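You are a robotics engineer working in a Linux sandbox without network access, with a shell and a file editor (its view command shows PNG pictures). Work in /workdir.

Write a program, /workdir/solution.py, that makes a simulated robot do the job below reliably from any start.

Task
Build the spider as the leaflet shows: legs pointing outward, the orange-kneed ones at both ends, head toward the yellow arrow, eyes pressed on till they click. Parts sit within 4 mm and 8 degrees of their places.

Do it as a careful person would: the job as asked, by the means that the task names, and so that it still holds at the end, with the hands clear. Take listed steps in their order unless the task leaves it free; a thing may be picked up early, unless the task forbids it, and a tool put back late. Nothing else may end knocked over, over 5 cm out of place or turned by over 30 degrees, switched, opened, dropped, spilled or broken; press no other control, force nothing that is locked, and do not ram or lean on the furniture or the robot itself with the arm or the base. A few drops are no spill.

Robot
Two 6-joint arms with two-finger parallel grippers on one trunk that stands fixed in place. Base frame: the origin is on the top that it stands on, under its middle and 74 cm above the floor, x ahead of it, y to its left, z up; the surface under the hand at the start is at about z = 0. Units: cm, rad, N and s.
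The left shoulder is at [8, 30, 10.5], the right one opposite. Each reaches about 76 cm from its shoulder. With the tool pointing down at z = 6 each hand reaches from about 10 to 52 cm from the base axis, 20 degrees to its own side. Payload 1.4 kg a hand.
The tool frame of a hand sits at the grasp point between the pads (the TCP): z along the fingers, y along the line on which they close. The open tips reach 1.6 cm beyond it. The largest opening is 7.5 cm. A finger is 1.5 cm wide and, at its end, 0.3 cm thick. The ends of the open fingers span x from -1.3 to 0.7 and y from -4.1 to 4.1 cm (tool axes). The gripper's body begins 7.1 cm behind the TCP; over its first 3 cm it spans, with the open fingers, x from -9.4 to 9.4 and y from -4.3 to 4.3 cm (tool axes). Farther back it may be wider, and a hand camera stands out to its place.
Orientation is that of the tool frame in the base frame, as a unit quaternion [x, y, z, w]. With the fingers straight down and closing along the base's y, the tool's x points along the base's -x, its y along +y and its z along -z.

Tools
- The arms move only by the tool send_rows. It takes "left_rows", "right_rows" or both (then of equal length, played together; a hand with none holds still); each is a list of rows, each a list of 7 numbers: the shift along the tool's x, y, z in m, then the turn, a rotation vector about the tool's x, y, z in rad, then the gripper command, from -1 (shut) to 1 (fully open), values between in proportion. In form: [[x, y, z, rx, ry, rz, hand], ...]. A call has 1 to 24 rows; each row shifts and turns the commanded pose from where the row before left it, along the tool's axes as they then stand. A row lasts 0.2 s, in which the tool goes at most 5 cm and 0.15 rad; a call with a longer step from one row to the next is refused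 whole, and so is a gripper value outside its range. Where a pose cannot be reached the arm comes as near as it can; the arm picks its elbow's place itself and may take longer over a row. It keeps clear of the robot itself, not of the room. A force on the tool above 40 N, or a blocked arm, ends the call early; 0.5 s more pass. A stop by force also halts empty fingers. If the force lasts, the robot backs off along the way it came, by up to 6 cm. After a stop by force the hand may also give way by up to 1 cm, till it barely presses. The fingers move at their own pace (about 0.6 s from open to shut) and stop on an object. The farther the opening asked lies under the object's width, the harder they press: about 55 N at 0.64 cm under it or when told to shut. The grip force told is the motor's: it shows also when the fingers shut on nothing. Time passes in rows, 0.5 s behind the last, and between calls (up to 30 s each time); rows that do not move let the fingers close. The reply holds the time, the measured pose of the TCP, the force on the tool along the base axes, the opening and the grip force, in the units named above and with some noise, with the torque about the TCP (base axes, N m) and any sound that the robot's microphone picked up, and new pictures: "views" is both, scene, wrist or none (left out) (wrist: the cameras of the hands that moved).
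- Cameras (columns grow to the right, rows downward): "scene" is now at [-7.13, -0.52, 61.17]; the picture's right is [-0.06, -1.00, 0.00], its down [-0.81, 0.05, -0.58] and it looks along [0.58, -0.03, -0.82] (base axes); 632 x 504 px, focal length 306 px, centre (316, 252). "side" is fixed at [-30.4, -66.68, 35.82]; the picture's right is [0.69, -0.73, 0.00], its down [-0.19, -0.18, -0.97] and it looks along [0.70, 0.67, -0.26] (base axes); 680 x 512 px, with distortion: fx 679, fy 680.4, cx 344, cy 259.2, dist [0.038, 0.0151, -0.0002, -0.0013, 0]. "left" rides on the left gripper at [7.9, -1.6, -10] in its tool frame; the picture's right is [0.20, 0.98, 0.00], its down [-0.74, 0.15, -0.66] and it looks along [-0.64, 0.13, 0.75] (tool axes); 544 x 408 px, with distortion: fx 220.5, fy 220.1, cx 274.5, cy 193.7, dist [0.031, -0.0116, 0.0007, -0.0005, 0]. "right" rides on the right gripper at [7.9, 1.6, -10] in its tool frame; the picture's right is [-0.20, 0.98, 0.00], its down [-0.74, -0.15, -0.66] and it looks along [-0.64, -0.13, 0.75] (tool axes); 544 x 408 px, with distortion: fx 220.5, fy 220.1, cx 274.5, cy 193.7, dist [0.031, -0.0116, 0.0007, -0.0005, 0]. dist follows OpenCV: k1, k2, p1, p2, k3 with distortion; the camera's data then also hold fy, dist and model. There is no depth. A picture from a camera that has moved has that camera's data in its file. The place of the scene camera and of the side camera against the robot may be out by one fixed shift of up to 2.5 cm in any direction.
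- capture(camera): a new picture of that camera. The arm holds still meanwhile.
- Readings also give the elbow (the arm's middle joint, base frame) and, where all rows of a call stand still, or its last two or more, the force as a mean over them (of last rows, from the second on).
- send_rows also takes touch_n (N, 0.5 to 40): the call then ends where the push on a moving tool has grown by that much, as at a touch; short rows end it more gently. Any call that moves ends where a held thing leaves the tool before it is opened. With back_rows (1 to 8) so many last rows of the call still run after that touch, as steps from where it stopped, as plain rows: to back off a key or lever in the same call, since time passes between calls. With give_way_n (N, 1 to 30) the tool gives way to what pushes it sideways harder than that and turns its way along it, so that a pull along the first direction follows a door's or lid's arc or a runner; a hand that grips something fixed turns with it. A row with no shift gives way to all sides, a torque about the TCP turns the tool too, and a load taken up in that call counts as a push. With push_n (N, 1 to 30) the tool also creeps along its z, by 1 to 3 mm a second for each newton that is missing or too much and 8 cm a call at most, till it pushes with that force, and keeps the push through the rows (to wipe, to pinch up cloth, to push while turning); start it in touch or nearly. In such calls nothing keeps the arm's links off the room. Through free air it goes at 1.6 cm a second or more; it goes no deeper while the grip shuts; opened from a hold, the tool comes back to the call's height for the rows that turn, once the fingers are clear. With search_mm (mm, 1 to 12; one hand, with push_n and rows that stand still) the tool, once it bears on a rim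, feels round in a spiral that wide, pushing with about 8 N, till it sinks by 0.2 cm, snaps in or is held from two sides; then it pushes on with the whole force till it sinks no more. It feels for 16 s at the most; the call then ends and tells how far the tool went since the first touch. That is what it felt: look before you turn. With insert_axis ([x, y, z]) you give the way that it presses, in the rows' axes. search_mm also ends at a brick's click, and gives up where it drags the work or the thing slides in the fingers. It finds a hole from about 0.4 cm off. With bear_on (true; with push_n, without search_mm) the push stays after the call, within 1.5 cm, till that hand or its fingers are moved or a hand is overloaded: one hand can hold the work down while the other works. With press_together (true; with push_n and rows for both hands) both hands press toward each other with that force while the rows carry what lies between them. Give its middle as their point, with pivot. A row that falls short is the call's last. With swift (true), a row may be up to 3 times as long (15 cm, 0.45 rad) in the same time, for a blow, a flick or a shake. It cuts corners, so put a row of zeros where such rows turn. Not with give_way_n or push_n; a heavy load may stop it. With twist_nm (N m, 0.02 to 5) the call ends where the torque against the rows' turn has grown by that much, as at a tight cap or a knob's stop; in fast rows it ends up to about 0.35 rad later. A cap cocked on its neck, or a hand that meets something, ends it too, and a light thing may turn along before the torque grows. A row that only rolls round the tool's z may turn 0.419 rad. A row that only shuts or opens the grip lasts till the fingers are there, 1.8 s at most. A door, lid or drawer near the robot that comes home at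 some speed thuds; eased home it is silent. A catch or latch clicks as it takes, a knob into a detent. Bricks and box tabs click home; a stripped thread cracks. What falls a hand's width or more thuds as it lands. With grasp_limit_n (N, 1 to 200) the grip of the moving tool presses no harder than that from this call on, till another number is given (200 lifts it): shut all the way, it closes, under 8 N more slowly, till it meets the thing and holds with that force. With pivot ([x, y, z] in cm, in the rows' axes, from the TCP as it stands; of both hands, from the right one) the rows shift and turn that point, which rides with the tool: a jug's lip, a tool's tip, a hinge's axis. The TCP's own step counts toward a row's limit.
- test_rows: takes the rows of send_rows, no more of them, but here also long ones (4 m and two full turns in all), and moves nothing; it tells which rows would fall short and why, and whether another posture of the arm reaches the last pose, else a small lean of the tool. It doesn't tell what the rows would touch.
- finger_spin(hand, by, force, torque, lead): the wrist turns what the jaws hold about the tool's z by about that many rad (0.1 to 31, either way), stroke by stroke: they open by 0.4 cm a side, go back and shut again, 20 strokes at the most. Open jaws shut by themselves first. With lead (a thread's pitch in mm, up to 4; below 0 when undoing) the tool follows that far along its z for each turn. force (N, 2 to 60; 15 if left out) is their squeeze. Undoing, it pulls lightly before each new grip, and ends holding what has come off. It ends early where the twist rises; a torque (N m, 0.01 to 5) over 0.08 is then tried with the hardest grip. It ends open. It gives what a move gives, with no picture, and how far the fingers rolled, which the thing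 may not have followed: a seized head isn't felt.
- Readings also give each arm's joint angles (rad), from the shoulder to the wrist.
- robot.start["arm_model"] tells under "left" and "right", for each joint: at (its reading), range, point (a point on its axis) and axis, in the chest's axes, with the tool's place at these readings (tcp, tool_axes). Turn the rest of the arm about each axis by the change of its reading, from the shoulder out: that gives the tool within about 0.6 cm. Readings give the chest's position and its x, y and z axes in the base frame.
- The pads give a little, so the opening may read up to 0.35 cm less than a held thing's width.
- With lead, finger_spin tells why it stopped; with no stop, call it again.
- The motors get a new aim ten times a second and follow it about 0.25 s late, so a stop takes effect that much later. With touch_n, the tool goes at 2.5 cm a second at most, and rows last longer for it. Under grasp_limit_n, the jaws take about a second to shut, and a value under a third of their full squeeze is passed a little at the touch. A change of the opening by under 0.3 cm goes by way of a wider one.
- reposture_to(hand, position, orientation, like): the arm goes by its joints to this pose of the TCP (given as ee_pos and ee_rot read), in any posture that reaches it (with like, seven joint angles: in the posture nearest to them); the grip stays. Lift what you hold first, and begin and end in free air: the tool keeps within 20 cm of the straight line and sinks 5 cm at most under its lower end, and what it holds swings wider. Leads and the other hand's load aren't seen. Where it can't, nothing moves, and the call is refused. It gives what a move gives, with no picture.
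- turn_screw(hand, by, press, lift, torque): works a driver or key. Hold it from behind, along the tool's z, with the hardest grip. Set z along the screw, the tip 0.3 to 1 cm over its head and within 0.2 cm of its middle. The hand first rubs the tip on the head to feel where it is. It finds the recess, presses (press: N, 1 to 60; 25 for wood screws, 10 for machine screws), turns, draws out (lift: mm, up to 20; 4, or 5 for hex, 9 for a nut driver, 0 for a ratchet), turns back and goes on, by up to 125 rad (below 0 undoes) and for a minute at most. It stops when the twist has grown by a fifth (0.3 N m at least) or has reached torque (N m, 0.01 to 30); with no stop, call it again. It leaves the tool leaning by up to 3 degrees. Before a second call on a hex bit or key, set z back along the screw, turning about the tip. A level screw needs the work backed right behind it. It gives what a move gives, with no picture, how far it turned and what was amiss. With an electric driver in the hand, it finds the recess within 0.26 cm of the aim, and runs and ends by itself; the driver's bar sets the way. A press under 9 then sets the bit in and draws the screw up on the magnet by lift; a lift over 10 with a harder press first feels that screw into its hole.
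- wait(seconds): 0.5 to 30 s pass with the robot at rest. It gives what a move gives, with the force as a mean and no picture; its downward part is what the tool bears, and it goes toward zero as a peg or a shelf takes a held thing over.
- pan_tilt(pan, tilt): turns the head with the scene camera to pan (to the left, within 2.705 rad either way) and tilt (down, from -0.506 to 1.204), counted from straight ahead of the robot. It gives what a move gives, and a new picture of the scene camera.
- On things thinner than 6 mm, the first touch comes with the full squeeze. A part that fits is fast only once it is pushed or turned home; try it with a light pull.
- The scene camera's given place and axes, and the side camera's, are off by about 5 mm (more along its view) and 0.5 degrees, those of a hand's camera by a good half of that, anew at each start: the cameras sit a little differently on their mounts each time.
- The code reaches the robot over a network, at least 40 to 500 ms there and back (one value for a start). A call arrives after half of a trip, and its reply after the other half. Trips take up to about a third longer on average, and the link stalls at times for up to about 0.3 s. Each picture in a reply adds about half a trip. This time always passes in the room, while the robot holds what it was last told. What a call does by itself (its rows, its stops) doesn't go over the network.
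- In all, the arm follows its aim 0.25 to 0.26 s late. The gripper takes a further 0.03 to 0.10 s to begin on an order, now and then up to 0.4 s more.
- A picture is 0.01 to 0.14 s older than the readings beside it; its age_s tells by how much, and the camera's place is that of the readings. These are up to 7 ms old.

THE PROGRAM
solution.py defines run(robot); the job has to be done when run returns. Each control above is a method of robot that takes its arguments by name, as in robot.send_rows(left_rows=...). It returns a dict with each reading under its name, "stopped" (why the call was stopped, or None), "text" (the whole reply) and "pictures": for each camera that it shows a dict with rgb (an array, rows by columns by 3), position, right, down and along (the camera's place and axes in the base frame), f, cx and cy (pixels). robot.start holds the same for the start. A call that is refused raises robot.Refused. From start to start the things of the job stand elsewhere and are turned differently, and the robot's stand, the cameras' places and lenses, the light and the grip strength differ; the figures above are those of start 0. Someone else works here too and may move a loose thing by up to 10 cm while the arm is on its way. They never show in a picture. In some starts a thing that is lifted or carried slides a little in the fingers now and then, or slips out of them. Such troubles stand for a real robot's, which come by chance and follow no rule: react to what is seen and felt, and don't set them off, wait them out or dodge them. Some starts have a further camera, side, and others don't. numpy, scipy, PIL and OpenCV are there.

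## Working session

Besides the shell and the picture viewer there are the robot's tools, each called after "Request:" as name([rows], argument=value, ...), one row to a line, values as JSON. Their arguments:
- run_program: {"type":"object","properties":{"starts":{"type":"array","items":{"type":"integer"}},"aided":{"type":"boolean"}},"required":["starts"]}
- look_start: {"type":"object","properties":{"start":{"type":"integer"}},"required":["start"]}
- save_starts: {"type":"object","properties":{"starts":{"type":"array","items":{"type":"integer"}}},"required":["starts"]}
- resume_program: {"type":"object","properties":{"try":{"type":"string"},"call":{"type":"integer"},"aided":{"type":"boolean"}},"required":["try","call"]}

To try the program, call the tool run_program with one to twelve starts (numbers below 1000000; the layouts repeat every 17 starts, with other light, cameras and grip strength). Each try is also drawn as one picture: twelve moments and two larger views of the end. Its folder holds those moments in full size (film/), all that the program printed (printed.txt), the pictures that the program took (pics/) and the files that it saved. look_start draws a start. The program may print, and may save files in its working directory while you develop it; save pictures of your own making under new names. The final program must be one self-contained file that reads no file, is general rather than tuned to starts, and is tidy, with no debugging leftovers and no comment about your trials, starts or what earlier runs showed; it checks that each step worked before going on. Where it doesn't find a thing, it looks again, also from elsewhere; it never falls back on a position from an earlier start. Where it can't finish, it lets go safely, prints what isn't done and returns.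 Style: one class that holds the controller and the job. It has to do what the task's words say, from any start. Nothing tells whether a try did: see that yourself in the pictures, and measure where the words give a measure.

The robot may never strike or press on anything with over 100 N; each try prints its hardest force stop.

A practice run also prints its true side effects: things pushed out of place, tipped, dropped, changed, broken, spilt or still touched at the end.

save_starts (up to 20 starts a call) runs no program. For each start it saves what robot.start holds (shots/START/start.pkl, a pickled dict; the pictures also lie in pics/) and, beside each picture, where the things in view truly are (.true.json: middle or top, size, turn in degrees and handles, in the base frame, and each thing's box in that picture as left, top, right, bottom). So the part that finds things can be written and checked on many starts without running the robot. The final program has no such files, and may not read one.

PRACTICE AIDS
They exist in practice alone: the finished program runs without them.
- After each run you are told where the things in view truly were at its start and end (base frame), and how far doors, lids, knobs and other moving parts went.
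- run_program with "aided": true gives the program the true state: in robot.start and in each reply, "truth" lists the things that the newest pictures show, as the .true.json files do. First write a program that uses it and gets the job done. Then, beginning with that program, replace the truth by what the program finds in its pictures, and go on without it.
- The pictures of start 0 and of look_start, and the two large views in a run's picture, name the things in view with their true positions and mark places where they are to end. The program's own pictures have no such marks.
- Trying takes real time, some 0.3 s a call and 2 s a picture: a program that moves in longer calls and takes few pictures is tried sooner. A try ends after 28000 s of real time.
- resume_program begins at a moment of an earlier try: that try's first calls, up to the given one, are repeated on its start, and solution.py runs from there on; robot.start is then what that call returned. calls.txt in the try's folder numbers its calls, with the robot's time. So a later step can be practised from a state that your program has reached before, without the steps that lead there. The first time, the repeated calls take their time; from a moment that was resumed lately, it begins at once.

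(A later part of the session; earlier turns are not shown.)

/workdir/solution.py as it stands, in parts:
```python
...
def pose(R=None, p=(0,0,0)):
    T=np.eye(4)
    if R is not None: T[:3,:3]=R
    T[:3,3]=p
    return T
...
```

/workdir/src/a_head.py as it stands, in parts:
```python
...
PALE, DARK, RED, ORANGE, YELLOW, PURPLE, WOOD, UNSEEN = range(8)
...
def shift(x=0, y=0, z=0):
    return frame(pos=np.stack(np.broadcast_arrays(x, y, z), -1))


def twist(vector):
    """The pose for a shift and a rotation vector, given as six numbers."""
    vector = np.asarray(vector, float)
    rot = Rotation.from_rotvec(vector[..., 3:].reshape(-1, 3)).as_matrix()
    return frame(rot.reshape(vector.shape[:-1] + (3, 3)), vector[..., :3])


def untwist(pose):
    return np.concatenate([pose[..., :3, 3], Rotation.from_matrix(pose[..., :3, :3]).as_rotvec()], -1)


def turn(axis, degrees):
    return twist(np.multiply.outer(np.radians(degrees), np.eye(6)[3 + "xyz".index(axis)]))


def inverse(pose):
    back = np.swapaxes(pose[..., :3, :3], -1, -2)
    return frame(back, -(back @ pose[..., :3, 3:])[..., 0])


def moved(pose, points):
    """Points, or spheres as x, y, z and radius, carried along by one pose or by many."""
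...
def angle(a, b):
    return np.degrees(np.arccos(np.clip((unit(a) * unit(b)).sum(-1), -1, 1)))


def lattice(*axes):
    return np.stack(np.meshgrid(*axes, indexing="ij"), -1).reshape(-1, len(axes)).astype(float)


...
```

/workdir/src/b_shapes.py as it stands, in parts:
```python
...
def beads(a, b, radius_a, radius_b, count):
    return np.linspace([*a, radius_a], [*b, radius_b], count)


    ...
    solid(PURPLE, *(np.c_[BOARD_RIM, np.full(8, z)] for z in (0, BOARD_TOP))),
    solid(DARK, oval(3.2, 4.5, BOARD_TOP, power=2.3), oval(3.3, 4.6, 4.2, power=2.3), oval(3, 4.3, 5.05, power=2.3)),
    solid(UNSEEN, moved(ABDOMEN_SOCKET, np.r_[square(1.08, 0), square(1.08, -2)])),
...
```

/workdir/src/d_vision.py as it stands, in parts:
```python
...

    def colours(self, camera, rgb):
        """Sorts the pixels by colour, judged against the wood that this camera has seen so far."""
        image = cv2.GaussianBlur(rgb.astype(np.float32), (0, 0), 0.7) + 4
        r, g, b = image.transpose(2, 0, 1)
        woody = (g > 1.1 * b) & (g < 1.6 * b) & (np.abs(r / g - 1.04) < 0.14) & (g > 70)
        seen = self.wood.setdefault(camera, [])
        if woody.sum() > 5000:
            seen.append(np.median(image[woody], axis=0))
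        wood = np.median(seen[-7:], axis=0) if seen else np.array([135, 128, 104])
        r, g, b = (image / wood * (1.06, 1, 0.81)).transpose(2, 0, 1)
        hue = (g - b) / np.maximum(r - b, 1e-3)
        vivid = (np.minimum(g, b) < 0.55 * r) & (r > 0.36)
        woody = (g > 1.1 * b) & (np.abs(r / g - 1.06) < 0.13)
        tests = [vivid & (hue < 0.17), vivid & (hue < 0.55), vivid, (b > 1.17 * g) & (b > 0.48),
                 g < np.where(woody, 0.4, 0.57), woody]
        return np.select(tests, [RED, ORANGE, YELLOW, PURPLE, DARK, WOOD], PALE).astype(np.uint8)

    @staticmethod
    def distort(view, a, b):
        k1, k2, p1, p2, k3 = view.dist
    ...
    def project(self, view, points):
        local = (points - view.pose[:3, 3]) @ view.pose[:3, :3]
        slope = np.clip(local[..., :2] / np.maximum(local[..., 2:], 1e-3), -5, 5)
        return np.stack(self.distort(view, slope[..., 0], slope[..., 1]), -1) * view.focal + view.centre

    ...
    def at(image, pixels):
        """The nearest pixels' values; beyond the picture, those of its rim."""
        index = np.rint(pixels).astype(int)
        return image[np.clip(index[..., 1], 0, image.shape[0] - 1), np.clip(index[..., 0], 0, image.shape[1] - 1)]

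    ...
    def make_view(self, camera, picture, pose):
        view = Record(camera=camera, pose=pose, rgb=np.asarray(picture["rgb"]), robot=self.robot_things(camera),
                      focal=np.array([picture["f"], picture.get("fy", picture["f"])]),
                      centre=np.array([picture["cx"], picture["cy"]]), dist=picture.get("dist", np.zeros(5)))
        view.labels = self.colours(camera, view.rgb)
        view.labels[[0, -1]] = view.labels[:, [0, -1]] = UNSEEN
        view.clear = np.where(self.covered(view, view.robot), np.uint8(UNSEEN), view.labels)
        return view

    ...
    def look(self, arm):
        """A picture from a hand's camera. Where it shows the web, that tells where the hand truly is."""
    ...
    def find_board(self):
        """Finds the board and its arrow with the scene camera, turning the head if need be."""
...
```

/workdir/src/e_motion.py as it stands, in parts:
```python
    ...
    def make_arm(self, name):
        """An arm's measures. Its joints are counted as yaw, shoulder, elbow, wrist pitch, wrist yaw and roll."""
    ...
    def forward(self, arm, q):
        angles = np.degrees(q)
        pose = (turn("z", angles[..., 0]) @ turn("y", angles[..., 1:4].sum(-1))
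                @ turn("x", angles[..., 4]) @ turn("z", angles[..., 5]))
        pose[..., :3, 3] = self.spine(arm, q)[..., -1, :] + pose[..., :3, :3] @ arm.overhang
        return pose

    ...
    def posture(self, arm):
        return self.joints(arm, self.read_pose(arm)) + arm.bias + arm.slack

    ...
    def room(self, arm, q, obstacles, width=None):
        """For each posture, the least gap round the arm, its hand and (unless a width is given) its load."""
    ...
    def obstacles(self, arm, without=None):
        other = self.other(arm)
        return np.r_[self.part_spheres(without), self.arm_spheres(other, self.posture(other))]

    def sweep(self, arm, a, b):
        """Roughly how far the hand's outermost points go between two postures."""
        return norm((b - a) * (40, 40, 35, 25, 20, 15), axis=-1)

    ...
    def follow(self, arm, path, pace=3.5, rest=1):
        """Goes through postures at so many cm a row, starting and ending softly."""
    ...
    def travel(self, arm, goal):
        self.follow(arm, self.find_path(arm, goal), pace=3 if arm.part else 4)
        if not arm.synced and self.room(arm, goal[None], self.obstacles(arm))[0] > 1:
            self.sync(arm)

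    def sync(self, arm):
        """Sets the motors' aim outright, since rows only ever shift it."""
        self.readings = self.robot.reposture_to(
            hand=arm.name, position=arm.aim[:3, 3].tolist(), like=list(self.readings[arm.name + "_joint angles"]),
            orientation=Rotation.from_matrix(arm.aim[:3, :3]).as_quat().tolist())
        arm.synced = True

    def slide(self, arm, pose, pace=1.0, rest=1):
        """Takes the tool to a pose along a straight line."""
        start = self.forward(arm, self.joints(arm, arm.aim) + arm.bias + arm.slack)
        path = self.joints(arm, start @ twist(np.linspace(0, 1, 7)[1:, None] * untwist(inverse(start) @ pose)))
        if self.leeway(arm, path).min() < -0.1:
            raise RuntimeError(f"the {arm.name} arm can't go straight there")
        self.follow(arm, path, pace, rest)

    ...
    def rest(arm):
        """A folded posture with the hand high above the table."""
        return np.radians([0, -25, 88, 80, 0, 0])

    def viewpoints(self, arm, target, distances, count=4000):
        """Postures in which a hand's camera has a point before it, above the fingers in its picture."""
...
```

```bash
cd /workdir/src && sed -i 's/    solid(DARK, oval(3.2, 4.5, BOARD_TOP/    solid(UNSEEN, oval(3.2, 4.5, BOARD_TOP/' b_shapes.py && cat > c_class.py <<'EOF'
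WIDE = 7.5
FAR = 3.0
MAP_CORNER = np.array([-10, -130])
MAP_SIZE = (90, 260)
CLUTTER_HEIGHT = 11


class SpiderBuilder:
    """The controller of the two arms, and the job."""

    def __init__(self, robot):
        self.robot = robot
        self.readings = robot.start
        self.random = np.random.default_rng(0)
        self.arms = [self.make_arm("left"), self.make_arm("right")]
        self.wood = {}
        self.scene_error = np.eye(4)
        self.board = None
        self.stands = []
        self.parts = []
        self.clutter = np.zeros(MAP_SIZE)
        self.clicks = 0

EOF
cat > x_collect.py <<'EOF'
    def raise_arms(self):
        for arm in self.arms:
            self.slide(arm, shift(z=3) @ arm.aim, pace=2, rest=0)
            self.slide(arm, shift(x=-3, z=9) @ arm.aim @ turn("y", -25), pace=3, rest=0)
            self.follow(arm, [self.rest(arm)])
            self.sync(arm)

    def look_at(self, arm, target, distances, earlier=(), variety=1.0):
        q, cameras = self.viewpoints(arm, target, distances, 12000)
        cost = self.sweep(arm, q, self.posture(arm)) / 100
        for view in earlier:
            cost += variety * np.exp(-(angle(cameras[:, :3, 3] - target, view.pose[:3, 3] - target) / 30) ** 2)
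        order = np.argsort(cost); obstacles = self.obstacles(arm)
        for first in range(0, len(q), 50):
            batch = q[order[first:first + 50]]
            free = batch[self.room(arm, batch, obstacles) > 1.6]
            if len(free):
                self.travel(arm, free[0])
                return self.look(arm)
        raise RuntimeError("no view")

STAND_BOXES=[(np.eye(4),(16,8.5,1.2)),(np.eye(4),(1.2,7.8,4.8))]
import pickle,time
def run(robot):
    np.set_printoptions(precision=2,suppress=True)
    s=SpiderBuilder(robot); out={}
    try:
        s.raise_arms(); s.find_board(); print('board',untwist(s.board),time.process_time())
        for arm in s.arms:
            V=out['board'+arm.name]=[]
            for i in range(7):
                V.append(s.look_at(arm,s.board[:3,3]+(0,0,2),(24,34),V))
            print(len(arm.sightings),np.degrees(arm.bias),untwist(inverse(arm.given_mount)@arm.mount)[:3],untwist(s.board),round(time.process_time()),s.readings['time'])
            s.travel(arm,s.rest(arm))
        tr={}
        for t in robot.start['truth']+robot.capture(camera='scene')['truth']: tr[t['name'],tuple(np.round(t['centre']))]=t
        out['truth']=list(tr.values())
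        s.clutter[:]=9; s.clutter[50:,:90]=0
        for t in tr.values():
            P=shift(*t['centre'])@turn('z',t['yaw']); n=t['name']
            if 'stand' in n: s.stands.append(shift(z=-2.4)@P@turn('z',90))
            elif 'leg' in n: s.parts.append(Record(name=n,pose=P,shape=Record(spheres=np.r_[beads((-6.5,0,-1),(-1.6,0,4.3),.8,.8,6),beads((-1.6,0,4.3),(4.2,0,1.3),.8,.8,6),beads((4.2,0,1.3),(7,0,-4),.8,.8,6)])))
            elif 'spider' in n: s.parts.append(Record(name=n,tilt=t['tilt'],pose=P,shape=Record(spheres=np.array([[0,0,0,max(t['size'])/2+.3]]))))
        for i,p in enumerate(s.parts):
            if 'leg' in p.name and i not in(1,2,5,6): continue
            d={'eye':(10,13),'head':(12,15),'abdomen':(15,20),'leg':(20,26)}[p.name.split()[-1]]
            arm=s.arms[int(p.pose[1,3]<0)]; V=out[p.name+str(i)]=[]; out['P'+p.name+str(i)]=p.pose
            for k in range(3 if 'eye' in p.name and not p.tilt else 4 if 'leg' in p.name else 7):
                try: V.append(s.look_at(arm,p.pose[:3,3],d,V,3))
                except RuntimeError as e: print(e)
            s.travel(arm,s.rest(arm))
        print(round(time.process_time()))
    finally:
        s.robot=None; pickle.dump((s.__dict__,out),open('out.pkl','wb'))
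EOF
cat a_head.py b_shapes.py c_class.py d_vision.py e_motion.py x_collect.py > ../solution.py && cd .. && python - <<'EOF'
import pickle,time
from solution import *
np.set_printoptions(precision=2,suppress=True)
for n in range(17):
    st=pickle.load(open(f'shots/{n}/start.pkl','rb'))
    s=SpiderBuilder(Record(start=st,capture=lambda camera:st,pan_tilt=lambda **k:st)); t=time.time()
    try: s.find_board(); print(n,s.board[:2,3],np.degrees(untwist(s.board)[5]).round(1),round(time.time()-t,2))
    except RuntimeError as e: print(n,e)
a=s.arms[0]; print(np.degrees(a.low),np.degrees(a.high),s.forward(a,s.rest(a)),np.degrees(s.posture(a)))
t=time.time(); q,c=s.viewpoints(a,s.board[:3,3],(24,34)); print(len(q),time.time()-t); t=time.time(); r=s.room(a,q[:100],s.obstacles(a)); print(time.time()-t,(r>1.5).mean(),s.room(a,s.rest(a)[None],s.obstacles(a)))
EOF
```

```text
0 [33.43  1.2 ] -93.8 0.57
1 [35.58 -1.34] -89.4 0.55
2 [39.6  -1.97] -92.2 0.5
3 [34.26  0.31] -92.5 0.55
4 [37.11 -1.99] -94.1 0.55
5 [38.31 -0.49] -90.9 0.54
6 [37.44  2.26] -92.3 0.55
7 [38.43  0.22] -88.7 0.56
8 [36.66 -1.26] -86.3 0.55
9 the board with its yellow arrow is not to be seen
10 [38.15 -0.13] -89.6 0.58
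11 [30.95  1.21] 86.8 0.56
12 [35.63  2.24] -87.0 0.6
13 [32.84 -0.5 ] -93.1 0.59
14 [33.6   1.07] 80.0 0.6
15 [38.89 -0.57] -91.3 0.57
16 [34.41 -0.63] -87.3 0.57
[-164.98  -79.97   17.19  -66.21  -79.98 -109.98] [139.98 109.98 153.2   93.75  79.98 109.98] [[-0.8   0.    0.6  30.28]
 [ 0.    1.    0.   30.  ]
 [-0.6   0.   -0.8  24.04]
 [ 0.    0.    0.    1.  ]] [-0.38 25.77 62.76 92.84  0.24 -0.49]
428 0.0036246776580810547
0.00781393051147461 0.11 [3.]
```

Request:
run_program(starts=[3,7,12], aided=true)

```text
start 3: the program crashed; ended at 0 s after 0 calls; force stops 0; side effects: none; picture: runs/008_start3/film.png
truly, at the start (base frame, cm): web board middle [33.8, -0.5, 2.6], turned -93.0 degrees; long spider leg middle [42.9, -31.4, 6.1], turned -6.0 degrees; long spider leg middle [43.4, -27.2, 6.1], turned -6.0 degrees; short spider leg middle [41.2, -35.4, 5.5], turned -6.0 degrees; short spider leg middle [42.5, -22.9, 5.5], turned -6.0 degrees; short spider leg middle [37.7, 22.1, 5.5], turned 2.0 degrees; short spider leg middle [37.3, 30.5, 5.5], turned 2.0 degrees; long spider leg middle [38.9, 26.3, 6.1], turned 2.0 degrees; long spider leg middle [38.5, 34.7, 6.1], turned 2.0 degrees; spider abdomen middle [29.1, -31.2, 4.8], turned 16.0 degrees; spider head middle [12.4, 33.4, 2.0], turned -121.0 degrees; spider eye middle [23.8, 22.0, 2.2], turned -115.0 degrees; spider eye middle [27.1, 16.2, 0.8], turned 114.0 degrees; parts stand middle [36.6, -28.6, 2.4], turned -96.0 degrees; parts stand middle [32.2, 28.1, 2.4], turned -88.0 degrees; yellow plug middle [34.9, -46.0, 0.7], turned 176.0 degrees
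truly, at the end (base frame, cm): web board middle [33.8, -0.5, 2.6], turned -93.0 degrees; long spider leg middle [42.9, -31.4, 6.1], turned -6.0 degrees; long spider leg middle [43.4, -27.2, 6.1], turned -6.0 degrees; short spider leg middle [41.2, -35.4, 5.5], turned -6.0 degrees; short spider leg middle [42.5, -22.9, 5.5], turned -6.0 degrees; short spider leg middle [37.7, 22.1, 5.5], turned 2.0 degrees; short spider leg middle [37.3, 30.5, 5.5], turned 2.0 degrees; long spider leg middle [38.9, 26.3, 6.1], turned 2.0 degrees; long spider leg middle [38.5, 34.7, 6.1], turned 2.0 degrees; spider abdomen middle [29.1, -31.2, 4.8], turned 16.0 degrees; spider head middle [12.4, 33.4, 2.0], turned -121.0 degrees; spider eye middle [23.8, 22.0, 2.2], turned -115.0 degrees; spider eye middle [27.1, 16.2, 0.8], turned 114.0 degrees; parts stand middle [36.6, -28.6, 2.4], turned -96.0 degrees; parts stand middle [32.2, 28.1, 2.4], turned -88.0 degrees; yellow plug middle [34.9, -46.0, 0.7], turned 176.0 degrees
Traceback (most recent call last):
  File "solution.py", line 775, in run
    s.raise_arms(); s.find_board(); print('board',untwist(s.board),time.process_time())
    ~~~~~~~~~~~~^^
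  File "solution.py", line 750, in raise_arms
    self.slide(arm, shift(z=3) @ arm.aim, pace=2, rest=0)
    ~~~~~~~~~~^^^^^^^^^^^^^^^^^^^^^^^^^^^^^^^^^^^^^^^^^^^
  File "solution.py", line 721, in slide
    raise RuntimeError(f"the {arm.name} arm can't go straight there")
RuntimeError: the left arm can't go straight there

start 7: the program crashed; ended at 0 s after 0 calls; force stops 0; side effects: none; picture: runs/008_start7/film.png
truly, at the start (base frame, cm): web board middle [38.2, -1.2, 2.6], turned -89.0 degrees; long spider leg middle [46.0, -30.8, 6.1], turned 8.0 degrees; long spider leg middle [45.4, -26.6, 6.1], turned 8.0 degrees; short spider leg middle [45.2, -35.1, 5.5], turned 8.0 degrees; short spider leg middle [43.5, -22.6, 5.5], turned 8.0 degrees; short spider leg middle [42.5, 21.9, 5.5], turned 0.0 degrees; short spider leg middle [42.5, 30.3, 5.5], turned 0.0 degrees; long spider leg middle [43.8, 26.1, 6.1], turned 0.0 degrees; long spider leg middle [43.8, 34.5, 6.1], turned 0.0 degrees; spider abdomen middle [26.0, -35.7, 4.8], turned -94.0 degrees; spider head middle [26.2, 43.1, 2.1], turned -96.0 degrees; spider eye middle [28.3, 17.1, 1.0], turned -54.0 degrees; spider eye middle [41.8, 17.5, 1.0], turned -169.0 degrees; parts stand middle [37.3, 28.2, 2.4], turned -90.0 degrees; parts stand middle [39.2, -29.6, 2.4], turned -82.0 degrees; yellow plug middle [34.9, -46.0, 0.7], turned 176.0 degrees
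truly, at the end (base frame, cm): web board middle [38.2, -1.2, 2.6], turned -89.0 degrees; long spider leg middle [46.0, -30.8, 6.1], turned 8.0 degrees; long spider leg middle [45.4, -26.6, 6.1], turned 8.0 degrees; short spider leg middle [45.2, -35.1, 5.5], turned 8.0 degrees; short spider leg middle [43.5, -22.6, 5.5], turned 8.0 degrees; short spider leg middle [42.5, 21.9, 5.5], turned 0.0 degrees; short spider leg middle [42.5, 30.3, 5.5], turned 0.0 degrees; long spider leg middle [43.8, 26.1, 6.1], turned 0.0 degrees; long spider leg middle [43.8, 34.5, 6.1], turned 0.0 degrees; spider abdomen middle [26.0, -35.7, 4.8], turned -94.0 degrees; spider head middle [26.2, 43.1, 2.1], turned -96.0 degrees; spider eye middle [28.3, 17.1, 1.0], turned -54.0 degrees; spider eye middle [41.8, 17.5, 1.0], turned -169.0 degrees; parts stand middle [37.3, 28.2, 2.4], turned -90.0 degrees; parts stand middle [39.2, -29.6, 2.4], turned -82.0 degrees; yellow plug middle [34.9, -46.0, 0.7], turned 176.0 degrees
Traceback (most recent call last):
  File "solution.py", line 775, in run
    s.raise_arms(); s.find_board(); print('board',untwist(s.board),time.process_time())
    ~~~~~~~~~~~~^^
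  File "solution.py", line 750, in raise_arms
    self.slide(arm, shift(z=3) @ arm.aim, pace=2, rest=0)
    ~~~~~~~~~~^^^^^^^^^^^^^^^^^^^^^^^^^^^^^^^^^^^^^^^^^^^
  File "solution.py", line 721, in slide
    raise RuntimeError(f"the {arm.name} arm can't go straight there")
RuntimeError: the left arm can't go straight there

start 12: the program crashed; ended at 6 s after 4 calls; force stops 0; side effects: none; picture: runs/008_start12/film.png
truly, at the start (base frame, cm): web board middle [36.7, 1.9, 2.6], turned -87.0 degrees; long spider leg middle [44.8, -31.7, 6.1], turned -3.0 degrees; long spider leg middle [45.0, -27.5, 6.1], turned -3.0 degrees; short spider leg middle [43.2, -35.8, 5.5], turned -3.0 degrees; short spider leg middle [43.9, -23.3, 5.5], turned -3.0 degrees; short spider leg middle [43.4, 21.6, 5.5], turned -1.0 degrees; short spider leg middle [43.5, 30.0, 5.5], turned -1.0 degrees; long spider leg middle [44.8, 25.8, 6.1], turned -1.0 degrees; long spider leg middle [44.9, 34.2, 6.1], turned -1.0 degrees; spider abdomen middle [17.7, -31.6, 3.6], turned 142.0 degrees; spider head middle [21.9, 28.7, 3.8], turned -79.0 degrees; spider eye middle [29.0, 21.1, 2.2], turned 163.0 degrees; spider eye middle [34.9, 26.5, 2.2], turned -7.0 degrees; parts stand middle [38.2, 28.0, 2.4], turned -91.0 degrees; parts stand middle [38.3, -29.2, 2.4], turned -93.0 degrees; yellow plug middle [34.9, -46.0, 0.7], turned 176.0 degrees
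truly, at the end (base frame, cm): web board middle [36.7, 1.9, 2.6], turned -87.0 degrees; long spider leg middle [44.8, -31.7, 6.1], turned -3.0 degrees; long spider leg middle [45.0, -27.5, 6.1], turned -3.0 degrees; short spider leg middle [43.2, -35.8, 5.5], turned -3.0 degrees; short spider leg middle [43.9, -23.3, 5.5], turned -3.0 degrees; short spider leg middle [43.4, 21.6, 5.5], turned -1.0 degrees; short spider leg middle [43.5, 30.0, 5.5], turned -1.0 degrees; long spider leg middle [44.8, 25.8, 6.1], turned -1.0 degrees; long spider leg middle [44.9, 34.2, 6.1], turned -1.0 degrees; spider abdomen middle [17.7, -31.6, 3.6], turned 142.0 degrees; spider head middle [21.9, 28.7, 3.8], turned -79.0 degrees; spider eye middle [29.0, 21.1, 2.2], turned 163.0 degrees; spider eye middle [34.9, 26.5, 2.2], turned -7.0 degrees; parts stand middle [38.3, -29.2, 2.4], turned -93.0 degrees; yellow plug middle [34.9, -46.0, 0.7], turned 176.0 degrees; parts stand middle [38.2, 28.0, 2.4], turned -91.0 degrees
Traceback (most recent call last):
  File "solution.py", line 775, in run
    s.raise_arms(); s.find_board(); print('board',untwist(s.board),time.process_time())
    ~~~~~~~~~~~~^^
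  File "solution.py", line 750, in raise_arms
    self.slide(arm, shift(z=3) @ arm.aim, pace=2, rest=0)
    ~~~~~~~~~~^^^^^^^^^^^^^^^^^^^^^^^^^^^^^^^^^^^^^^^^^^^
  File "solution.py", line 721, in slide
    raise RuntimeError(f"the {arm.name} arm can't go straight there")
RuntimeError: the right arm can't go straight there
```

```bash
cd /workdir/src && sed -i 's/self.slide(arm, shift(z=3) @ arm.aim, pace=2, rest=0)/self.slide(arm, shift(z=3) @ arm.aim @ turn("y", -8), pace=2, rest=0)/' x_collect.py && cat a_head.py b_shapes.py c_class.py d_vision.py e_motion.py x_collect.py > ../solution.py
```

```text
(no output)
```

Request:
run_program(starts=[3,7,12], aided=true)

```text
start 3: the program ran to its end; ended at 342 s after 144 calls; force stops 0; side effects: none; picture: runs/009_start3/film.png
truly, at the start (base frame, cm): web board middle [33.8, -0.5, 2.6], turned -93.0 degrees; long spider leg middle [42.9, -31.4, 6.1], turned -6.0 degrees; long spider leg middle [43.4, -27.2, 6.1], turned -6.0 degrees; short spider leg middle [41.2, -35.4, 5.5], turned -6.0 degrees; short spider leg middle [42.5, -22.9, 5.5], turned -6.0 degrees; short spider leg middle [37.7, 22.1, 5.5], turned 2.0 degrees; short spider leg middle [37.3, 30.5, 5.5], turned 2.0 degrees; long spider leg middle [38.9, 26.3, 6.1], turned 2.0 degrees; long spider leg middle [38.5, 34.7, 6.1], turned 2.0 degrees; spider abdomen middle [29.1, -31.2, 4.8], turned 16.0 degrees; spider head middle [12.4, 33.4, 2.0], turned -121.0 degrees; spider eye middle [23.8, 22.0, 2.2], turned -115.0 degrees; spider eye middle [27.1, 16.2, 0.8], turned 114.0 degrees; parts stand middle [36.6, -28.6, 2.4], turned -96.0 degrees; parts stand middle [32.2, 28.1, 2.4], turned -88.0 degrees; yellow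 plug middle [34.9, -46.0, 0.7], turned 176.0 degrees
truly, at the end (base frame, cm): web board middle [33.8, -0.5, 2.6], turned -93.0 degrees; long spider leg middle [42.9, -31.4, 6.1], turned -6.0 degrees; long spider leg middle [43.4, -27.2, 6.1], turned -6.0 degrees; short spider leg middle [41.2, -35.4, 5.5], turned -6.0 degrees; short spider leg middle [42.5, -22.9, 5.5], turned -6.0 degrees; short spider leg middle [37.7, 22.1, 5.5], turned 2.0 degrees; short spider leg middle [37.3, 30.5, 5.5], turned 2.0 degrees; long spider leg middle [38.9, 26.3, 6.1], turned 2.0 degrees; long spider leg middle [38.5, 34.7, 6.1], turned 2.0 degrees; spider abdomen middle [29.1, -31.2, 4.8], turned 16.0 degrees; spider head middle [12.4, 33.4, 2.0], turned -121.0 degrees; spider eye middle [23.8, 22.0, 2.2], turned -115.0 degrees; spider eye middle [27.1, 16.2, 0.8], turned 114.0 degrees; parts stand middle [32.2, 28.1, 2.4], turned -88.0 degrees; parts stand middle [36.6, -28.6, 2.4], turned -96.0 degrees; yellow plug middle [34.9, -46.0, 0.7], turned 176.0 degrees
board [34.68  0.52  0.   -0.   -0.   -1.61] 1.121370772
7 [-0.    0.51 -0.68 -2.8   0.44  2.23] [ 0.14 -0.05 -0.08] [35.22 -0.69  0.   -0.   -0.   -1.62] 6 51.0
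1 [-0.71 -0.28 -0.46 -1.13  0.16 -0.78] [ 0.1   0.09 -0.04] [35.13 -0.75  0.   -0.   -0.   -1.63] 14 90.9
the left arm stopped: out of reach
the left arm stopped: out of reach
the left arm stopped: out of reach
the left arm stopped: out of reach
the left arm stopped: out of reach
28

start 7: the program ran to its end; ended at 312 s after 143 calls; force stops 0; side effects: none; picture: runs/009_start7/film.png
truly, at the start (base frame, cm): web board middle [38.2, -1.2, 2.6], turned -89.0 degrees; long spider leg middle [46.0, -30.8, 6.1], turned 8.0 degrees; long spider leg middle [45.4, -26.6, 6.1], turned 8.0 degrees; short spider leg middle [45.2, -35.1, 5.5], turned 8.0 degrees; short spider leg middle [43.5, -22.6, 5.5], turned 8.0 degrees; short spider leg middle [42.5, 21.9, 5.5], turned 0.0 degrees; short spider leg middle [42.5, 30.3, 5.5], turned 0.0 degrees; long spider leg middle [43.8, 26.1, 6.1], turned 0.0 degrees; long spider leg middle [43.8, 34.5, 6.1], turned 0.0 degrees; spider abdomen middle [26.0, -35.7, 4.8], turned -94.0 degrees; spider head middle [26.2, 43.1, 2.1], turned -96.0 degrees; spider eye middle [28.3, 17.1, 1.0], turned -54.0 degrees; spider eye middle [41.8, 17.5, 1.0], turned -169.0 degrees; parts stand middle [37.3, 28.2, 2.4], turned -90.0 degrees; parts stand middle [39.2, -29.6, 2.4], turned -82.0 degrees; yellow plug middle [34.9, -46.0, 0.7], turned 176.0 degrees
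truly, at the end (base frame, cm): web board middle [38.2, -1.2, 2.6], turned -89.0 degrees; long spider leg middle [46.0, -30.8, 6.1], turned 8.0 degrees; long spider leg middle [45.4, -26.6, 6.1], turned 8.0 degrees; short spider leg middle [45.2, -35.1, 5.5], turned 8.0 degrees; short spider leg middle [43.5, -22.6, 5.5], turned 8.0 degrees; short spider leg middle [42.5, 21.9, 5.5], turned 0.0 degrees; short spider leg middle [42.5, 30.3, 5.5], turned 0.0 degrees; long spider leg middle [43.8, 26.1, 6.1], turned 0.0 degrees; long spider leg middle [43.8, 34.5, 6.1], turned 0.0 degrees; spider abdomen middle [26.0, -35.7, 4.8], turned -94.0 degrees; spider head middle [26.2, 43.1, 2.1], turned -96.0 degrees; spider eye middle [28.3, 17.1, 1.0], turned -54.0 degrees; spider eye middle [41.8, 17.5, 1.0], turned -169.0 degrees; parts stand middle [37.3, 28.2, 2.4], turned -90.0 degrees; parts stand middle [39.2, -29.6, 2.4], turned -82.0 degrees; yellow plug middle [34.9, -46.0, 0.7], turned 176.0 degrees
truly, parts that move: brown prop box lid flap turns from 90 (shut) to 0 (open) degrees: 0 at the start, 0 to 0 on the way, 0 at the end
board [38.16  0.23  0.    0.    0.   -1.53] 1.121497432
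7 [ 0.    0.74 -0.56 -1.17  0.04  1.34] [0.24 0.1  0.23] [38.86 -1.32  0.    0.    0.   -1.56] 6 52.0
5 [ 0.3   0.72 -0.45 -1.03  2.77 -0.76] [ 0.06 -0.09 -0.25] [38.98 -1.37  0.    0.    0.   -1.55] 12 83.7
the left arm stopped: out of reach
no view
no view
no view
18

start 12: the program ran to its end; ended at 291 s after 129 calls; force stops 0; side effects: none; picture: runs/009_start12/film.png
truly, at the start (base frame, cm): web board middle [36.7, 1.9, 2.6], turned -87.0 degrees; long spider leg middle [44.8, -31.7, 6.1], turned -3.0 degrees; long spider leg middle [45.0, -27.5, 6.1], turned -3.0 degrees; short spider leg middle [43.2, -35.8, 5.5], turned -3.0 degrees; short spider leg middle [43.9, -23.3, 5.5], turned -3.0 degrees; short spider leg middle [43.4, 21.6, 5.5], turned -1.0 degrees; short spider leg middle [43.5, 30.0, 5.5], turned -1.0 degrees; long spider leg middle [44.8, 25.8, 6.1], turned -1.0 degrees; long spider leg middle [44.9, 34.2, 6.1], turned -1.0 degrees; spider abdomen middle [17.7, -31.6, 3.6], turned 142.0 degrees; spider head middle [21.9, 28.7, 3.8], turned -79.0 degrees; spider eye middle [29.0, 21.1, 2.2], turned 163.0 degrees; spider eye middle [34.9, 26.5, 2.2], turned -7.0 degrees; parts stand middle [38.2, 28.0, 2.4], turned -91.0 degrees; parts stand middle [38.3, -29.2, 2.4], turned -93.0 degrees; yellow plug middle [34.9, -46.0, 0.7], turned 176.0 degrees
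truly, at the end (base frame, cm): web board middle [36.7, 1.9, 2.6], turned -87.0 degrees; long spider leg middle [44.8, -31.7, 6.1], turned -3.0 degrees; long spider leg middle [45.0, -27.5, 6.1], turned -3.0 degrees; short spider leg middle [43.2, -35.8, 5.5], turned -3.0 degrees; short spider leg middle [43.9, -23.3, 5.5], turned -3.0 degrees; short spider leg middle [43.4, 21.7, 5.5], turned -1.0 degrees; short spider leg middle [43.5, 30.0, 5.5], turned -1.0 degrees; long spider leg middle [44.8, 25.8, 6.1], turned -1.0 degrees; long spider leg middle [44.9, 34.2, 6.1], turned -1.0 degrees; spider abdomen middle [17.7, -31.6, 3.6], turned 142.0 degrees; spider head middle [28.3, 24.5, 3.7], turned 148.0 degrees; spider eye middle [38.0, 18.1, 0.8], turned 79.0 degrees; spider eye middle [35.0, 26.5, 2.2], turned -7.0 degrees; parts stand middle [38.3, -29.2, 2.4], turned -93.0 degrees; parts stand middle [38.3, 28.0, 2.4], turned -91.0 degrees; yellow plug middle [34.9, -46.0, 0.7], turned 176.0 degrees
board [35.65  2.25  0.    0.    0.   -1.52] 1.093128473
7 [-0.    0.43  0.23  1.3   0.05 -0.03] [-0.   -0.15  0.09] [36.15  1.64  0.    0.    0.   -1.54] 6 50.9
7 [-1.18  0.54  0.17  3.16  0.54 -0.3 ] [-0.13 -0.06 -0.37] [35.99  1.36  0.    0.    0.   -1.54] 12 89.3
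the left arm stopped: out of reach
no view
no view
no view
18
```

```bash
cd /workdir && grep -n -i "reach\|meet" runs/009_start3/calls.txt | cut -c1-400 | head -5; sed -n 40,44p runs/009_start3/calls.txt | cut -c1-200; cat > dev/dv.py <<'EOF'
import sys,pickle,time; sys.path.insert(0,'/workdir')
from solution import *
import solution
np.set_printoptions(precision=2,suppress=True,linewidth=170)
def load(run,f='out.pkl'):
    d,out=pickle.load(open(f'/workdir/runs/{run}/{f}','rb')); s=SpiderBuilder.__new__(SpiderBuilder); s.__dict__=d; return s,out
def save(f,im): cv2.imwrite('/workdir/tmp/'+f,np.ascontiguousarray(im[...,::-1]) if im.ndim==3 else im)
def grid(ims,c):
    ims=list(ims)
    while len(ims)%c: ims.append(ims[0]*0)
    return np.vstack([np.hstack(ims[i:i+c]) for i in range(0,len(ims),c)])
def dots(im,uv,c=(0,255,0),r=1):
    for p in uv.reshape(-1,2): cv2.circle(im,tuple(int(a) for a in np.rint(p*8)),int(r*8),c,-1,cv2.LINE_AA,3)
    return im
PAL=np.array([[230,230,230],[0,0,0],[255,0,0],[255,140,0],[255,255,0],[130,60,220],[150,170,110],[0,160,200]],'u1')
EOF
cd dev && python - <<'EOF'
from dv import *
s,o=load('009_start3')
ims=[]
for v in o['boardright']+o['boardleft'][:2]:
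    im=v.rgb.copy(); im[v.clear==UNSEEN,2]=160; dots(im,s.project(v,moved(s.board,WEB_POINTS)),r=.6); ims.append(im)
save('a.png',grid(ims,3))
EOF
```

```text
40 86.8 s send_rows
41 86.9 s capture
42 90.9 s send_rows
43 91.0 s capture
44 95.9 s send_rows
```

View /workdir/tmp/a.png

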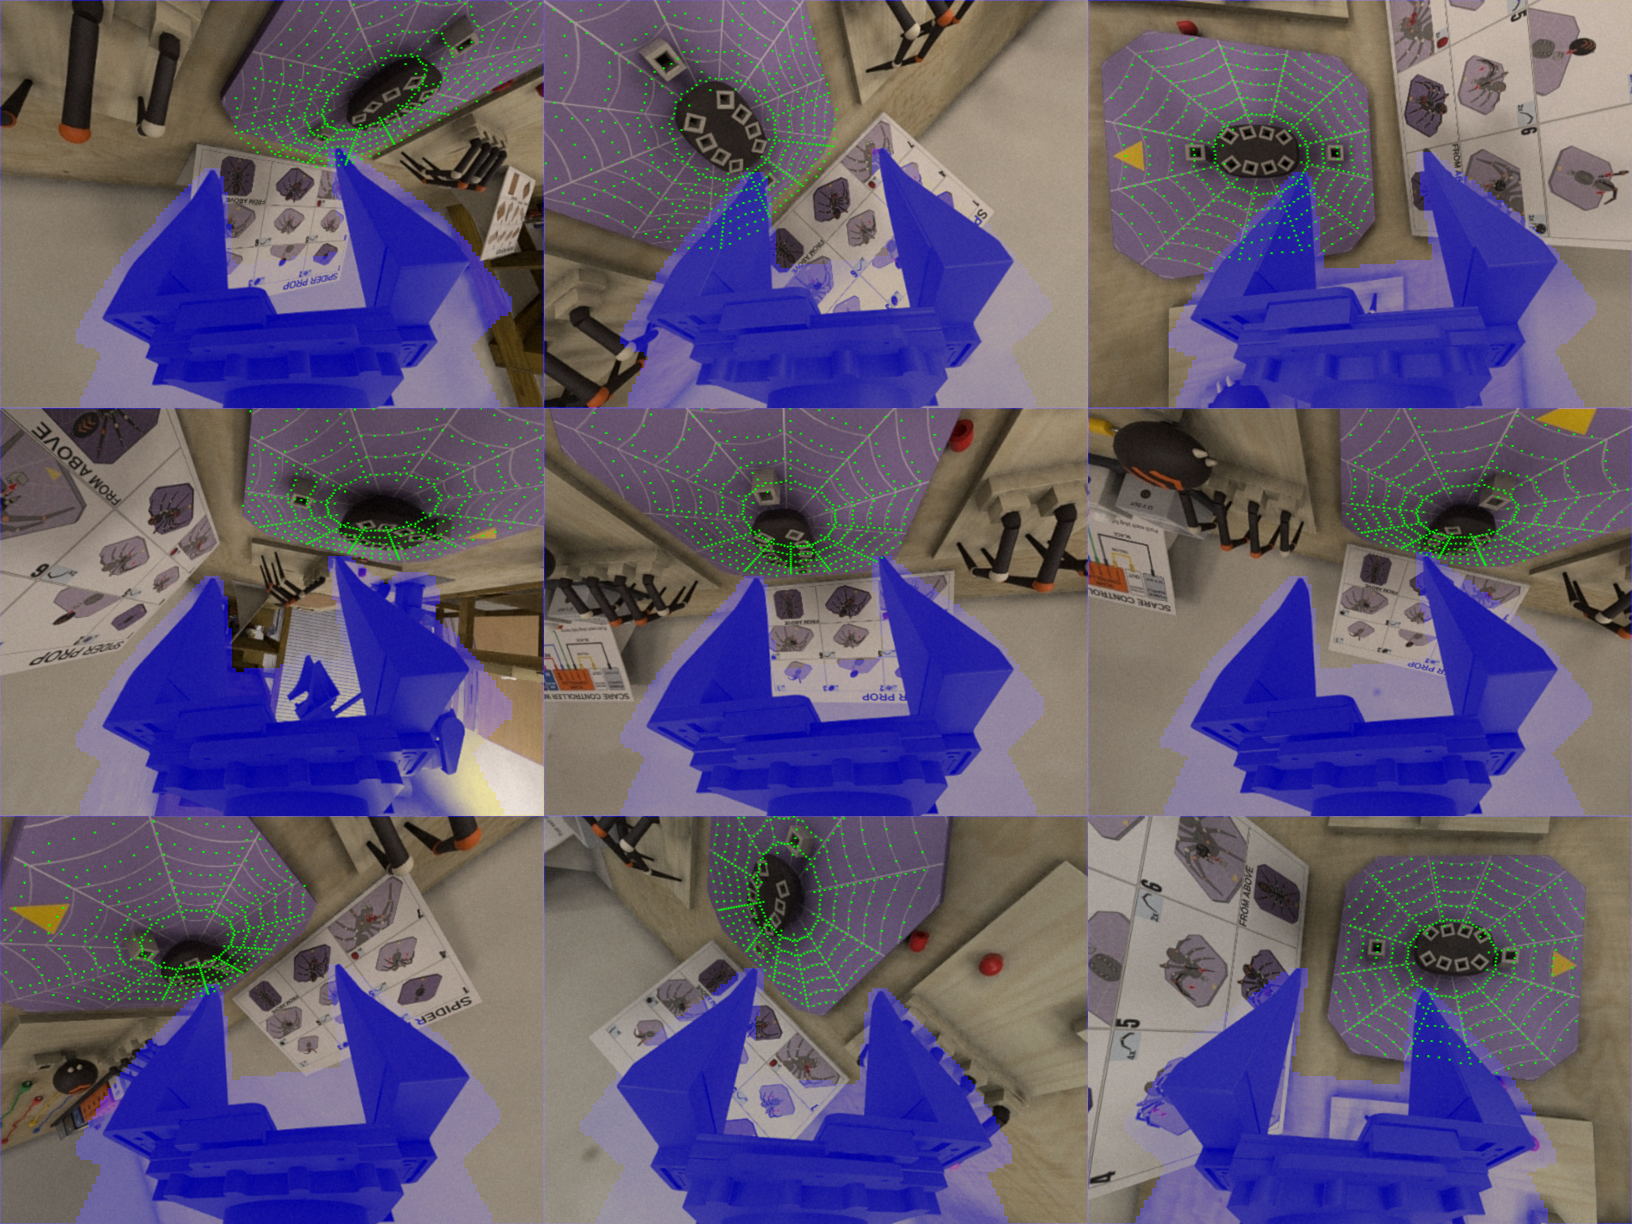

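```bash
cd /workdir/dev && python - <<'EOF'
from dv import *
s,o=load('009_start3')
print(np.array(s.wood['right'])[:8],np.array(s.wood['left'])[:8])
for v in o['boardright']+o['boardleft']:
    uv=s.project(v,moved(s.board,WEB_POINTS)); ok=s.at(v.clear,uv)!=UNSEEN
    print(np.median(s.at(v.rgb,uv[ok]),0),(s.at(v.clear,uv[ok])==PURPLE).mean().round(2))
for run,tb in(('009_start3',(33.8,-.5)),('009_start7',(38.2,-1.2)),('009_start12',(36.7,1.9))):
    s,o=load(run); print(run,s.board[:2,3]-tb)
    for a in s.arms:
        r,f=map(np.array,zip(*a.sightings)); C=s.forward(a,r+a.bias)@a.mount; e=untwist(inverse(C)@s.board@f)
        print(len(r),np.degrees(a.bias),e.std(0)*[1,1,1,57,57,57])
EOF
```

```text
[[128.98 115.25  95.13]
 [155.74 139.95 119.83]
 [129.27 113.65  90.03]
 [143.72 131.59 114.97]
 [136.75 124.12 107.76]
 [137.84 126.08 111.33]
 [143.07 131.29 115.74]
 [120.09 107.05  87.87]] [[127.23 117.04  94.47]
 [122.95 111.61  89.29]
 [116.89 105.98  86.24]
 [113.75 105.95  90.31]
 [124.17 113.05  91.68]
 [114.74 104.86  85.22]
 [ 98.67  89.86  71.74]
 [127.41 115.71  92.47]]
[92. 77. 89.] 0.61
[104.  84. 105.] 0.7
[105.  87. 109.] 0.66
[95. 79. 95.] 0.38
[90. 73. 92.] 0.5
[87. 72. 89.] 0.19
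[86. 70. 87.] 0.4
[87. 75. 92.] 0.82
[ 91.  79. 100.] 0.86
[ 94.   81.  102.5] 0.84
[81. 69. 88.] 0.77
[ 94.   80.5 100. ] 0.7
[88. 76. 95.] 0.61
[82. 71. 89.] 0.64
009_start3 [ 1.6  -0.12]
13 [ 0.32  0.43 -0.72 -2.84  0.54  2.09] [0.08 0.18 0.05 0.3  0.14 0.26]
3 [-0.84  1.27 -0.75 -3.21 -0.84 -1.13] [0.12 0.04 0.05 0.22 0.21 0.12]
009_start7 [ 0.73 -0.24]
7 [-0.05  0.83 -0.85 -1.06 -0.01  1.18] [0.13 0.2  0.09 0.22 0.18 0.2 ]
6 [ 0.33  0.62 -0.32 -0.98  2.69 -0.69] [0.07 0.16 0.1  0.23 0.23 0.1 ]
009_start12 [-0.72 -0.55]
9 [-0.48  0.51 -0.    1.32  0.01 -0.18] [0.09 0.14 0.05 0.2  0.2  0.21]
7 [-1.19  0.51  0.23  3.13  0.54 -0.31] [0.06 0.04 0.09 0.12 0.11 0.1 ]
```

```bash
cd /workdir/src && python - <<'EOF'
import re
t=open('d_vision.py').read()
a=t.index('    def colours('); b=t.index('    @staticmethod\n    def distort')
t=t[:a]+'''    def colours(self, view):
        """Sorts the pixels by colour, judged against the table's wood as this camera has seen it so far."""
        image = cv2.GaussianBlur(view.rgb.astype(np.float32), (0, 0), 0.7) + 4
        image[[0, -1]] = image[:, [0, -1]] = 1
        table = self.at(image, self.project(view, lattice(np.arange(5, 55, 1.5), np.arange(-60, 61, 1.5), [0])))
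        r, g, b = table.T
        table = table[(g > 1.1 * b) & (g < 1.6 * b) & (np.abs(r / g - 1.05) < 0.14) & (g > 70)]
        seen = self.wood.setdefault(view.camera, [])
        if len(table) > 150:
            seen.append(np.percentile(table, 60, axis=0))
        wood = np.median(seen[-9:], axis=0) if seen else np.array([135, 128, 104])
        r, g, b = (image / wood * (1.06, 1, 0.81)).transpose(2, 0, 1)
        hue = (g - b) / np.maximum(r - b, 1e-3)
        vivid = (np.minimum(g, b) < 0.55 * r) & (r > 0.36)
        woody = (g > 1.11 * b) & (np.abs(r / g - 1.06) < 0.13)
        purple = (b > 1.1 * g) & (b > 0.97 * r) & (b > 0.48)
        tests = [vivid & (hue < 0.17), vivid & (hue < 0.55), vivid, purple, g < np.where(woody, 0.4, 0.57), woody]
        labels = np.select(tests, [RED, ORANGE, YELLOW, PURPLE, DARK, WOOD], PALE).astype(np.uint8)
        labels[[0, -1]] = labels[:, [0, -1]] = UNSEEN
        return labels

'''+t[b:]
t=t.replace('''        view.labels = self.colours(camera, view.rgb)
        view.labels[[0, -1]] = view.labels[:, [0, -1]] = UNSEEN
''','''        view.labels = self.colours(view)
''')
open('d_vision.py','w').write(t)
EOF
cat a_head.py b_shapes.py c_class.py d_vision.py e_motion.py x_collect.py > ../solution.py; cd ../dev; cat > c2.py <<'EOF'
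from dv import *
import copy
names=['none','base','tilt','len','over','lin','base+tilt','base+len+over']
for run,tb in(('009_start3',(33.8,-.5)),('009_start7',(38.2,-1.2)),('009_start12',(36.7,1.9))):
    s,o=load(run); print(run)
    for a in s.arms:
      r,f=map(np.array,zip(*a.sightings))
      if len(r)<7: continue
      for n in names:
        def res(x):
            b=copy.copy(a); e=np.zeros(18)
            if 'base' in n: b.base=a.base+x[13:16]
            if 'len' in n: b.lengths=a.lengths+x[18:21]
            if 'over' in n: b.overhang=a.overhang+x[21:24]
            q=r+x[:6]
            if 'lin' in n: q=q+(r-r.mean(0))*x[24:30]*.02
            W=twist(np.r_[0,0,0,x[16:18]*.02,0]) if 'tilt' in n else np.eye(4)
            C=W@s.forward(b,q)@a.given_mount@twist(x[6:12]); B=shift(*tb)@turn('z',x[12]+np.degrees(untwist(s.board)[5]))
            return np.r_[(untwist(inverse(C)@B@f)/np.repeat([.08,.004],3)).ravel(),x[:6]/.05,x[6:9]/.3,x[9:12]/.006,x[13:]/1]
        R=least_squares(res,np.zeros(30)); e=R.fun[:6*len(r)].reshape(-1,6)*np.repeat([.08,.23],3); x=R.x
        print(a.name,len(r),n.ljust(14),np.sqrt((e**2).mean(0)),np.degrees(x[:6]),x[6:9],x[13:][abs(x[13:])>1e-6])
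EOF
python c2.py
```

```text
009_start3
left 13 none           [0.44 0.22 0.22 0.39 0.2  0.33] [-0.83 -0.84  1.97 -3.86  0.67  2.39] [ 0.12  0.36 -0.67] []
left 13 base           [0.09 0.18 0.03 0.3  0.14 0.26] [-0.96  0.61 -0.68 -3.05  0.56  2.13] [ 0.12 -0.23  0.01] [-0.97  0.83  0.15]
left 13 tilt           [0.24 0.13 0.2  0.34 0.46 0.2 ] [-0.69  0.69  1.31 -3.47  0.57  2.02] [ 0.1   0.2  -0.42] [-0.52 -1.44]
left 13 len            [0.37 0.25 0.18 0.33 0.15 0.28] [-0.83  0.01  0.43 -3.33  0.65  2.34] [ 0.07  0.36 -0.74] [-0.7  -0.37 -0.3 ]
left 13 over           [0.44 0.22 0.22 0.39 0.2  0.33] [-0.84 -0.83  2.   -3.9   0.67  2.35] [ 0.01  0.03 -0.06] [ 0.17  0.08 -0.7 ]
left 13 lin            [0.31 0.23 0.11 0.18 0.4  0.52] [-0.71 -1.48  2.15 -3.72  0.45  2.08] [ 0.07  0.21 -0.51] [ 0.81  0.4  -0.48 -0.24  0.71 -0.05]
left 13 base+tilt      [0.05 0.1  0.06 0.08 0.12 0.16] [-0.69  0.91 -0.2  -3.3   0.82  1.75] [ 0.09 -0.15  0.  ] [-0.83  0.73 -0.03  0.09 -0.78]
left 13 base+len+over  [0.09 0.17 0.04 0.3  0.14 0.26] [-0.96  0.55 -0.33 -3.29  0.56  2.16] [ 0.01 -0.02  0.  ] [-1.01  0.87  0.23 -0.09  0.16 -0.21  0.18  0.08  0.21]
009_start7
left 7 none           [0.11 0.21 0.13 0.25 0.21 0.24] [-0.48  0.03  1.03 -1.86  0.03  1.5 ] [ 0.29  0.4  -0.06] []
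left 7 base           [0.11 0.19 0.09 0.23 0.19 0.19] [-0.39  0.75 -0.16 -1.52  0.06  1.42] [0.26 0.1  0.22] [-0.44  0.34  0.17]
left 7 tilt           [0.05 0.08 0.08 0.18 0.06 0.11] [-0.06  1.04  1.24 -2.19  0.36  0.73] [0.22 0.29 0.17] [-0.08 -1.3 ]
left 7 len            [0.1  0.21 0.1  0.23 0.2  0.19] [-0.45  0.79  0.26 -1.98  0.04  1.43] [ 0.26  0.35 -0.06] [-0.12 -0.29 -0.24]
left 7 over           [0.11 0.21 0.13 0.25 0.21 0.24] [-0.49  0.05  1.04 -1.89  0.03  1.42] [ 0.03  0.03 -0.01] [-0.19  0.33 -0.3 ]
left 7 lin            [0.06 0.21 0.08 0.16 0.1  0.22] [-0.48 -0.28  1.1  -1.79 -0.11  1.28] [0.29 0.31 0.04] [ 0.48  0.54 -0.15 -0.54  0.75 -0.02]
left 7 base+tilt      [0.04 0.06 0.05 0.08 0.06 0.08] [ 0.05  1.08  0.35 -1.86  0.6   0.62] [0.2  0.13 0.3 ] [-0.31  0.31 -0.16  0.27 -1.04]
left 7 base+len+over  [0.04 0.11 0.1  0.22 0.2  0.16] [-0.39  1.41 -1.23 -1.14  0.18  1.45] [ 0.02 -0.05  0.08] [-1.32  1.2  -1.19  0.12  1.29 -1.96 -0.12  0.27  1.01]
009_start12
left 9 none           [0.11 0.13 0.05 0.2  0.2  0.21] [ 0.74  0.78 -0.44  1.5   0.04 -0.12] [ 0.   -0.24  0.2 ] []
left 9 base           [0.08 0.13 0.06 0.21 0.2  0.21] [ 0.62  0.51 -0.23  1.59  0.03 -0.1 ] [ 0.01 -0.14  0.1 ] [ 0.21 -0.06 -0.15]
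left 9 tilt           [0.1  0.07 0.04 0.09 0.12 0.15] [ 1.08  1.09  0.04  1.04  0.4  -0.42] [-0.02 -0.27  0.26] [ 0.2  -0.56]
left 9 len            [0.07 0.12 0.06 0.2  0.2  0.2 ] [ 0.74  0.65  0.73  0.48  0.03 -0.08] [-0.03 -0.25  0.21] [-0.13  0.26 -0.62]
left 9 over           [0.11 0.13 0.05 0.2  0.2  0.21] [ 0.75  0.77 -0.46  1.53  0.05 -0.12] [ 0.   -0.02  0.02] [ 0.05 -0.01  0.3 ]
left 9 lin            [0.06 0.13 0.05 0.16 0.21 0.15] [ 0.67  0.72 -0.31  1.32 -0.03 -0.33] [-0.01 -0.21  0.16] [-0.01  0.14 -0.03 -1.19  0.33 -0.05]
left 9 base+tilt      [0.05 0.06 0.03 0.06 0.09 0.13] [ 0.94  0.87 -0.32  1.82  0.39 -0.48] [-0.02 -0.14  0.15] [ 0.33 -0.09 -0.5   0.15 -0.75]
left 9 base+len+over  [0.06 0.13 0.06 0.2  0.2  0.21] [ 0.6   0.63  0.45  0.78  0.03 -0.09] [-0.   -0.02  0.02] [ 0.06  0.08 -0.2  -0.06  0.27 -0.64  0.04 -0.04  0.32]
right 7 none           [0.14 0.15 0.19 0.12 0.13 0.15] [-1.36  1.98 -2.66  4.45  0.44 -0.39] [-0.06 -0.47  0.05] []
right 7 base           [0.05 0.04 0.09 0.12 0.11 0.09] [-1.13  0.47  0.92  2.49  0.52 -0.33] [-0.14 -0.05 -0.38] [0.76 0.53 0.28]
right 7 tilt           [0.11 0.12 0.16 0.2  0.18 0.21] [-1.45  1.18 -1.6   3.61  0.38 -0.33] [-0.08 -0.34 -0.09] [-0.48  0.33]
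right 7 len            [0.06 0.08 0.09 0.12 0.11 0.1 ] [-1.32  0.68  0.76  2.42  0.52 -0.36] [-0.17 -0.5   0.11] [ 0.09  0.79 -0.76]
right 7 over           [0.14 0.15 0.19 0.12 0.13 0.15] [-1.36  1.97 -2.67  4.47  0.44 -0.38] [-0.   -0.04  0.  ] [0.31 0.01 0.33]
right 7 lin            [0.07 0.09 0.13 0.26 0.17 0.22] [-1.37  2.19 -2.82  4.43  0.47 -0.41] [-0.1  -0.4  -0.01] [-0.24  0.31  1.08 -0.12 -0.1  -0.05]
right 7 base+tilt      [0.05 0.03 0.08 0.11 0.11 0.11] [-1.22  0.36  0.94  2.53  0.41 -0.23] [-0.14 -0.03 -0.4 ] [ 0.78  0.54  0.15 -0.13 -0.07]
right 7 base+len+over  [0.05 0.04 0.08 0.12 0.11 0.09] [-1.12  0.4   1.08  2.4   0.53 -0.3 ] [-0.01 -0.01 -0.02] [ 0.58  0.35  0.18  0.01  0.3  -0.26  0.29 -0.09 -0.07]
```

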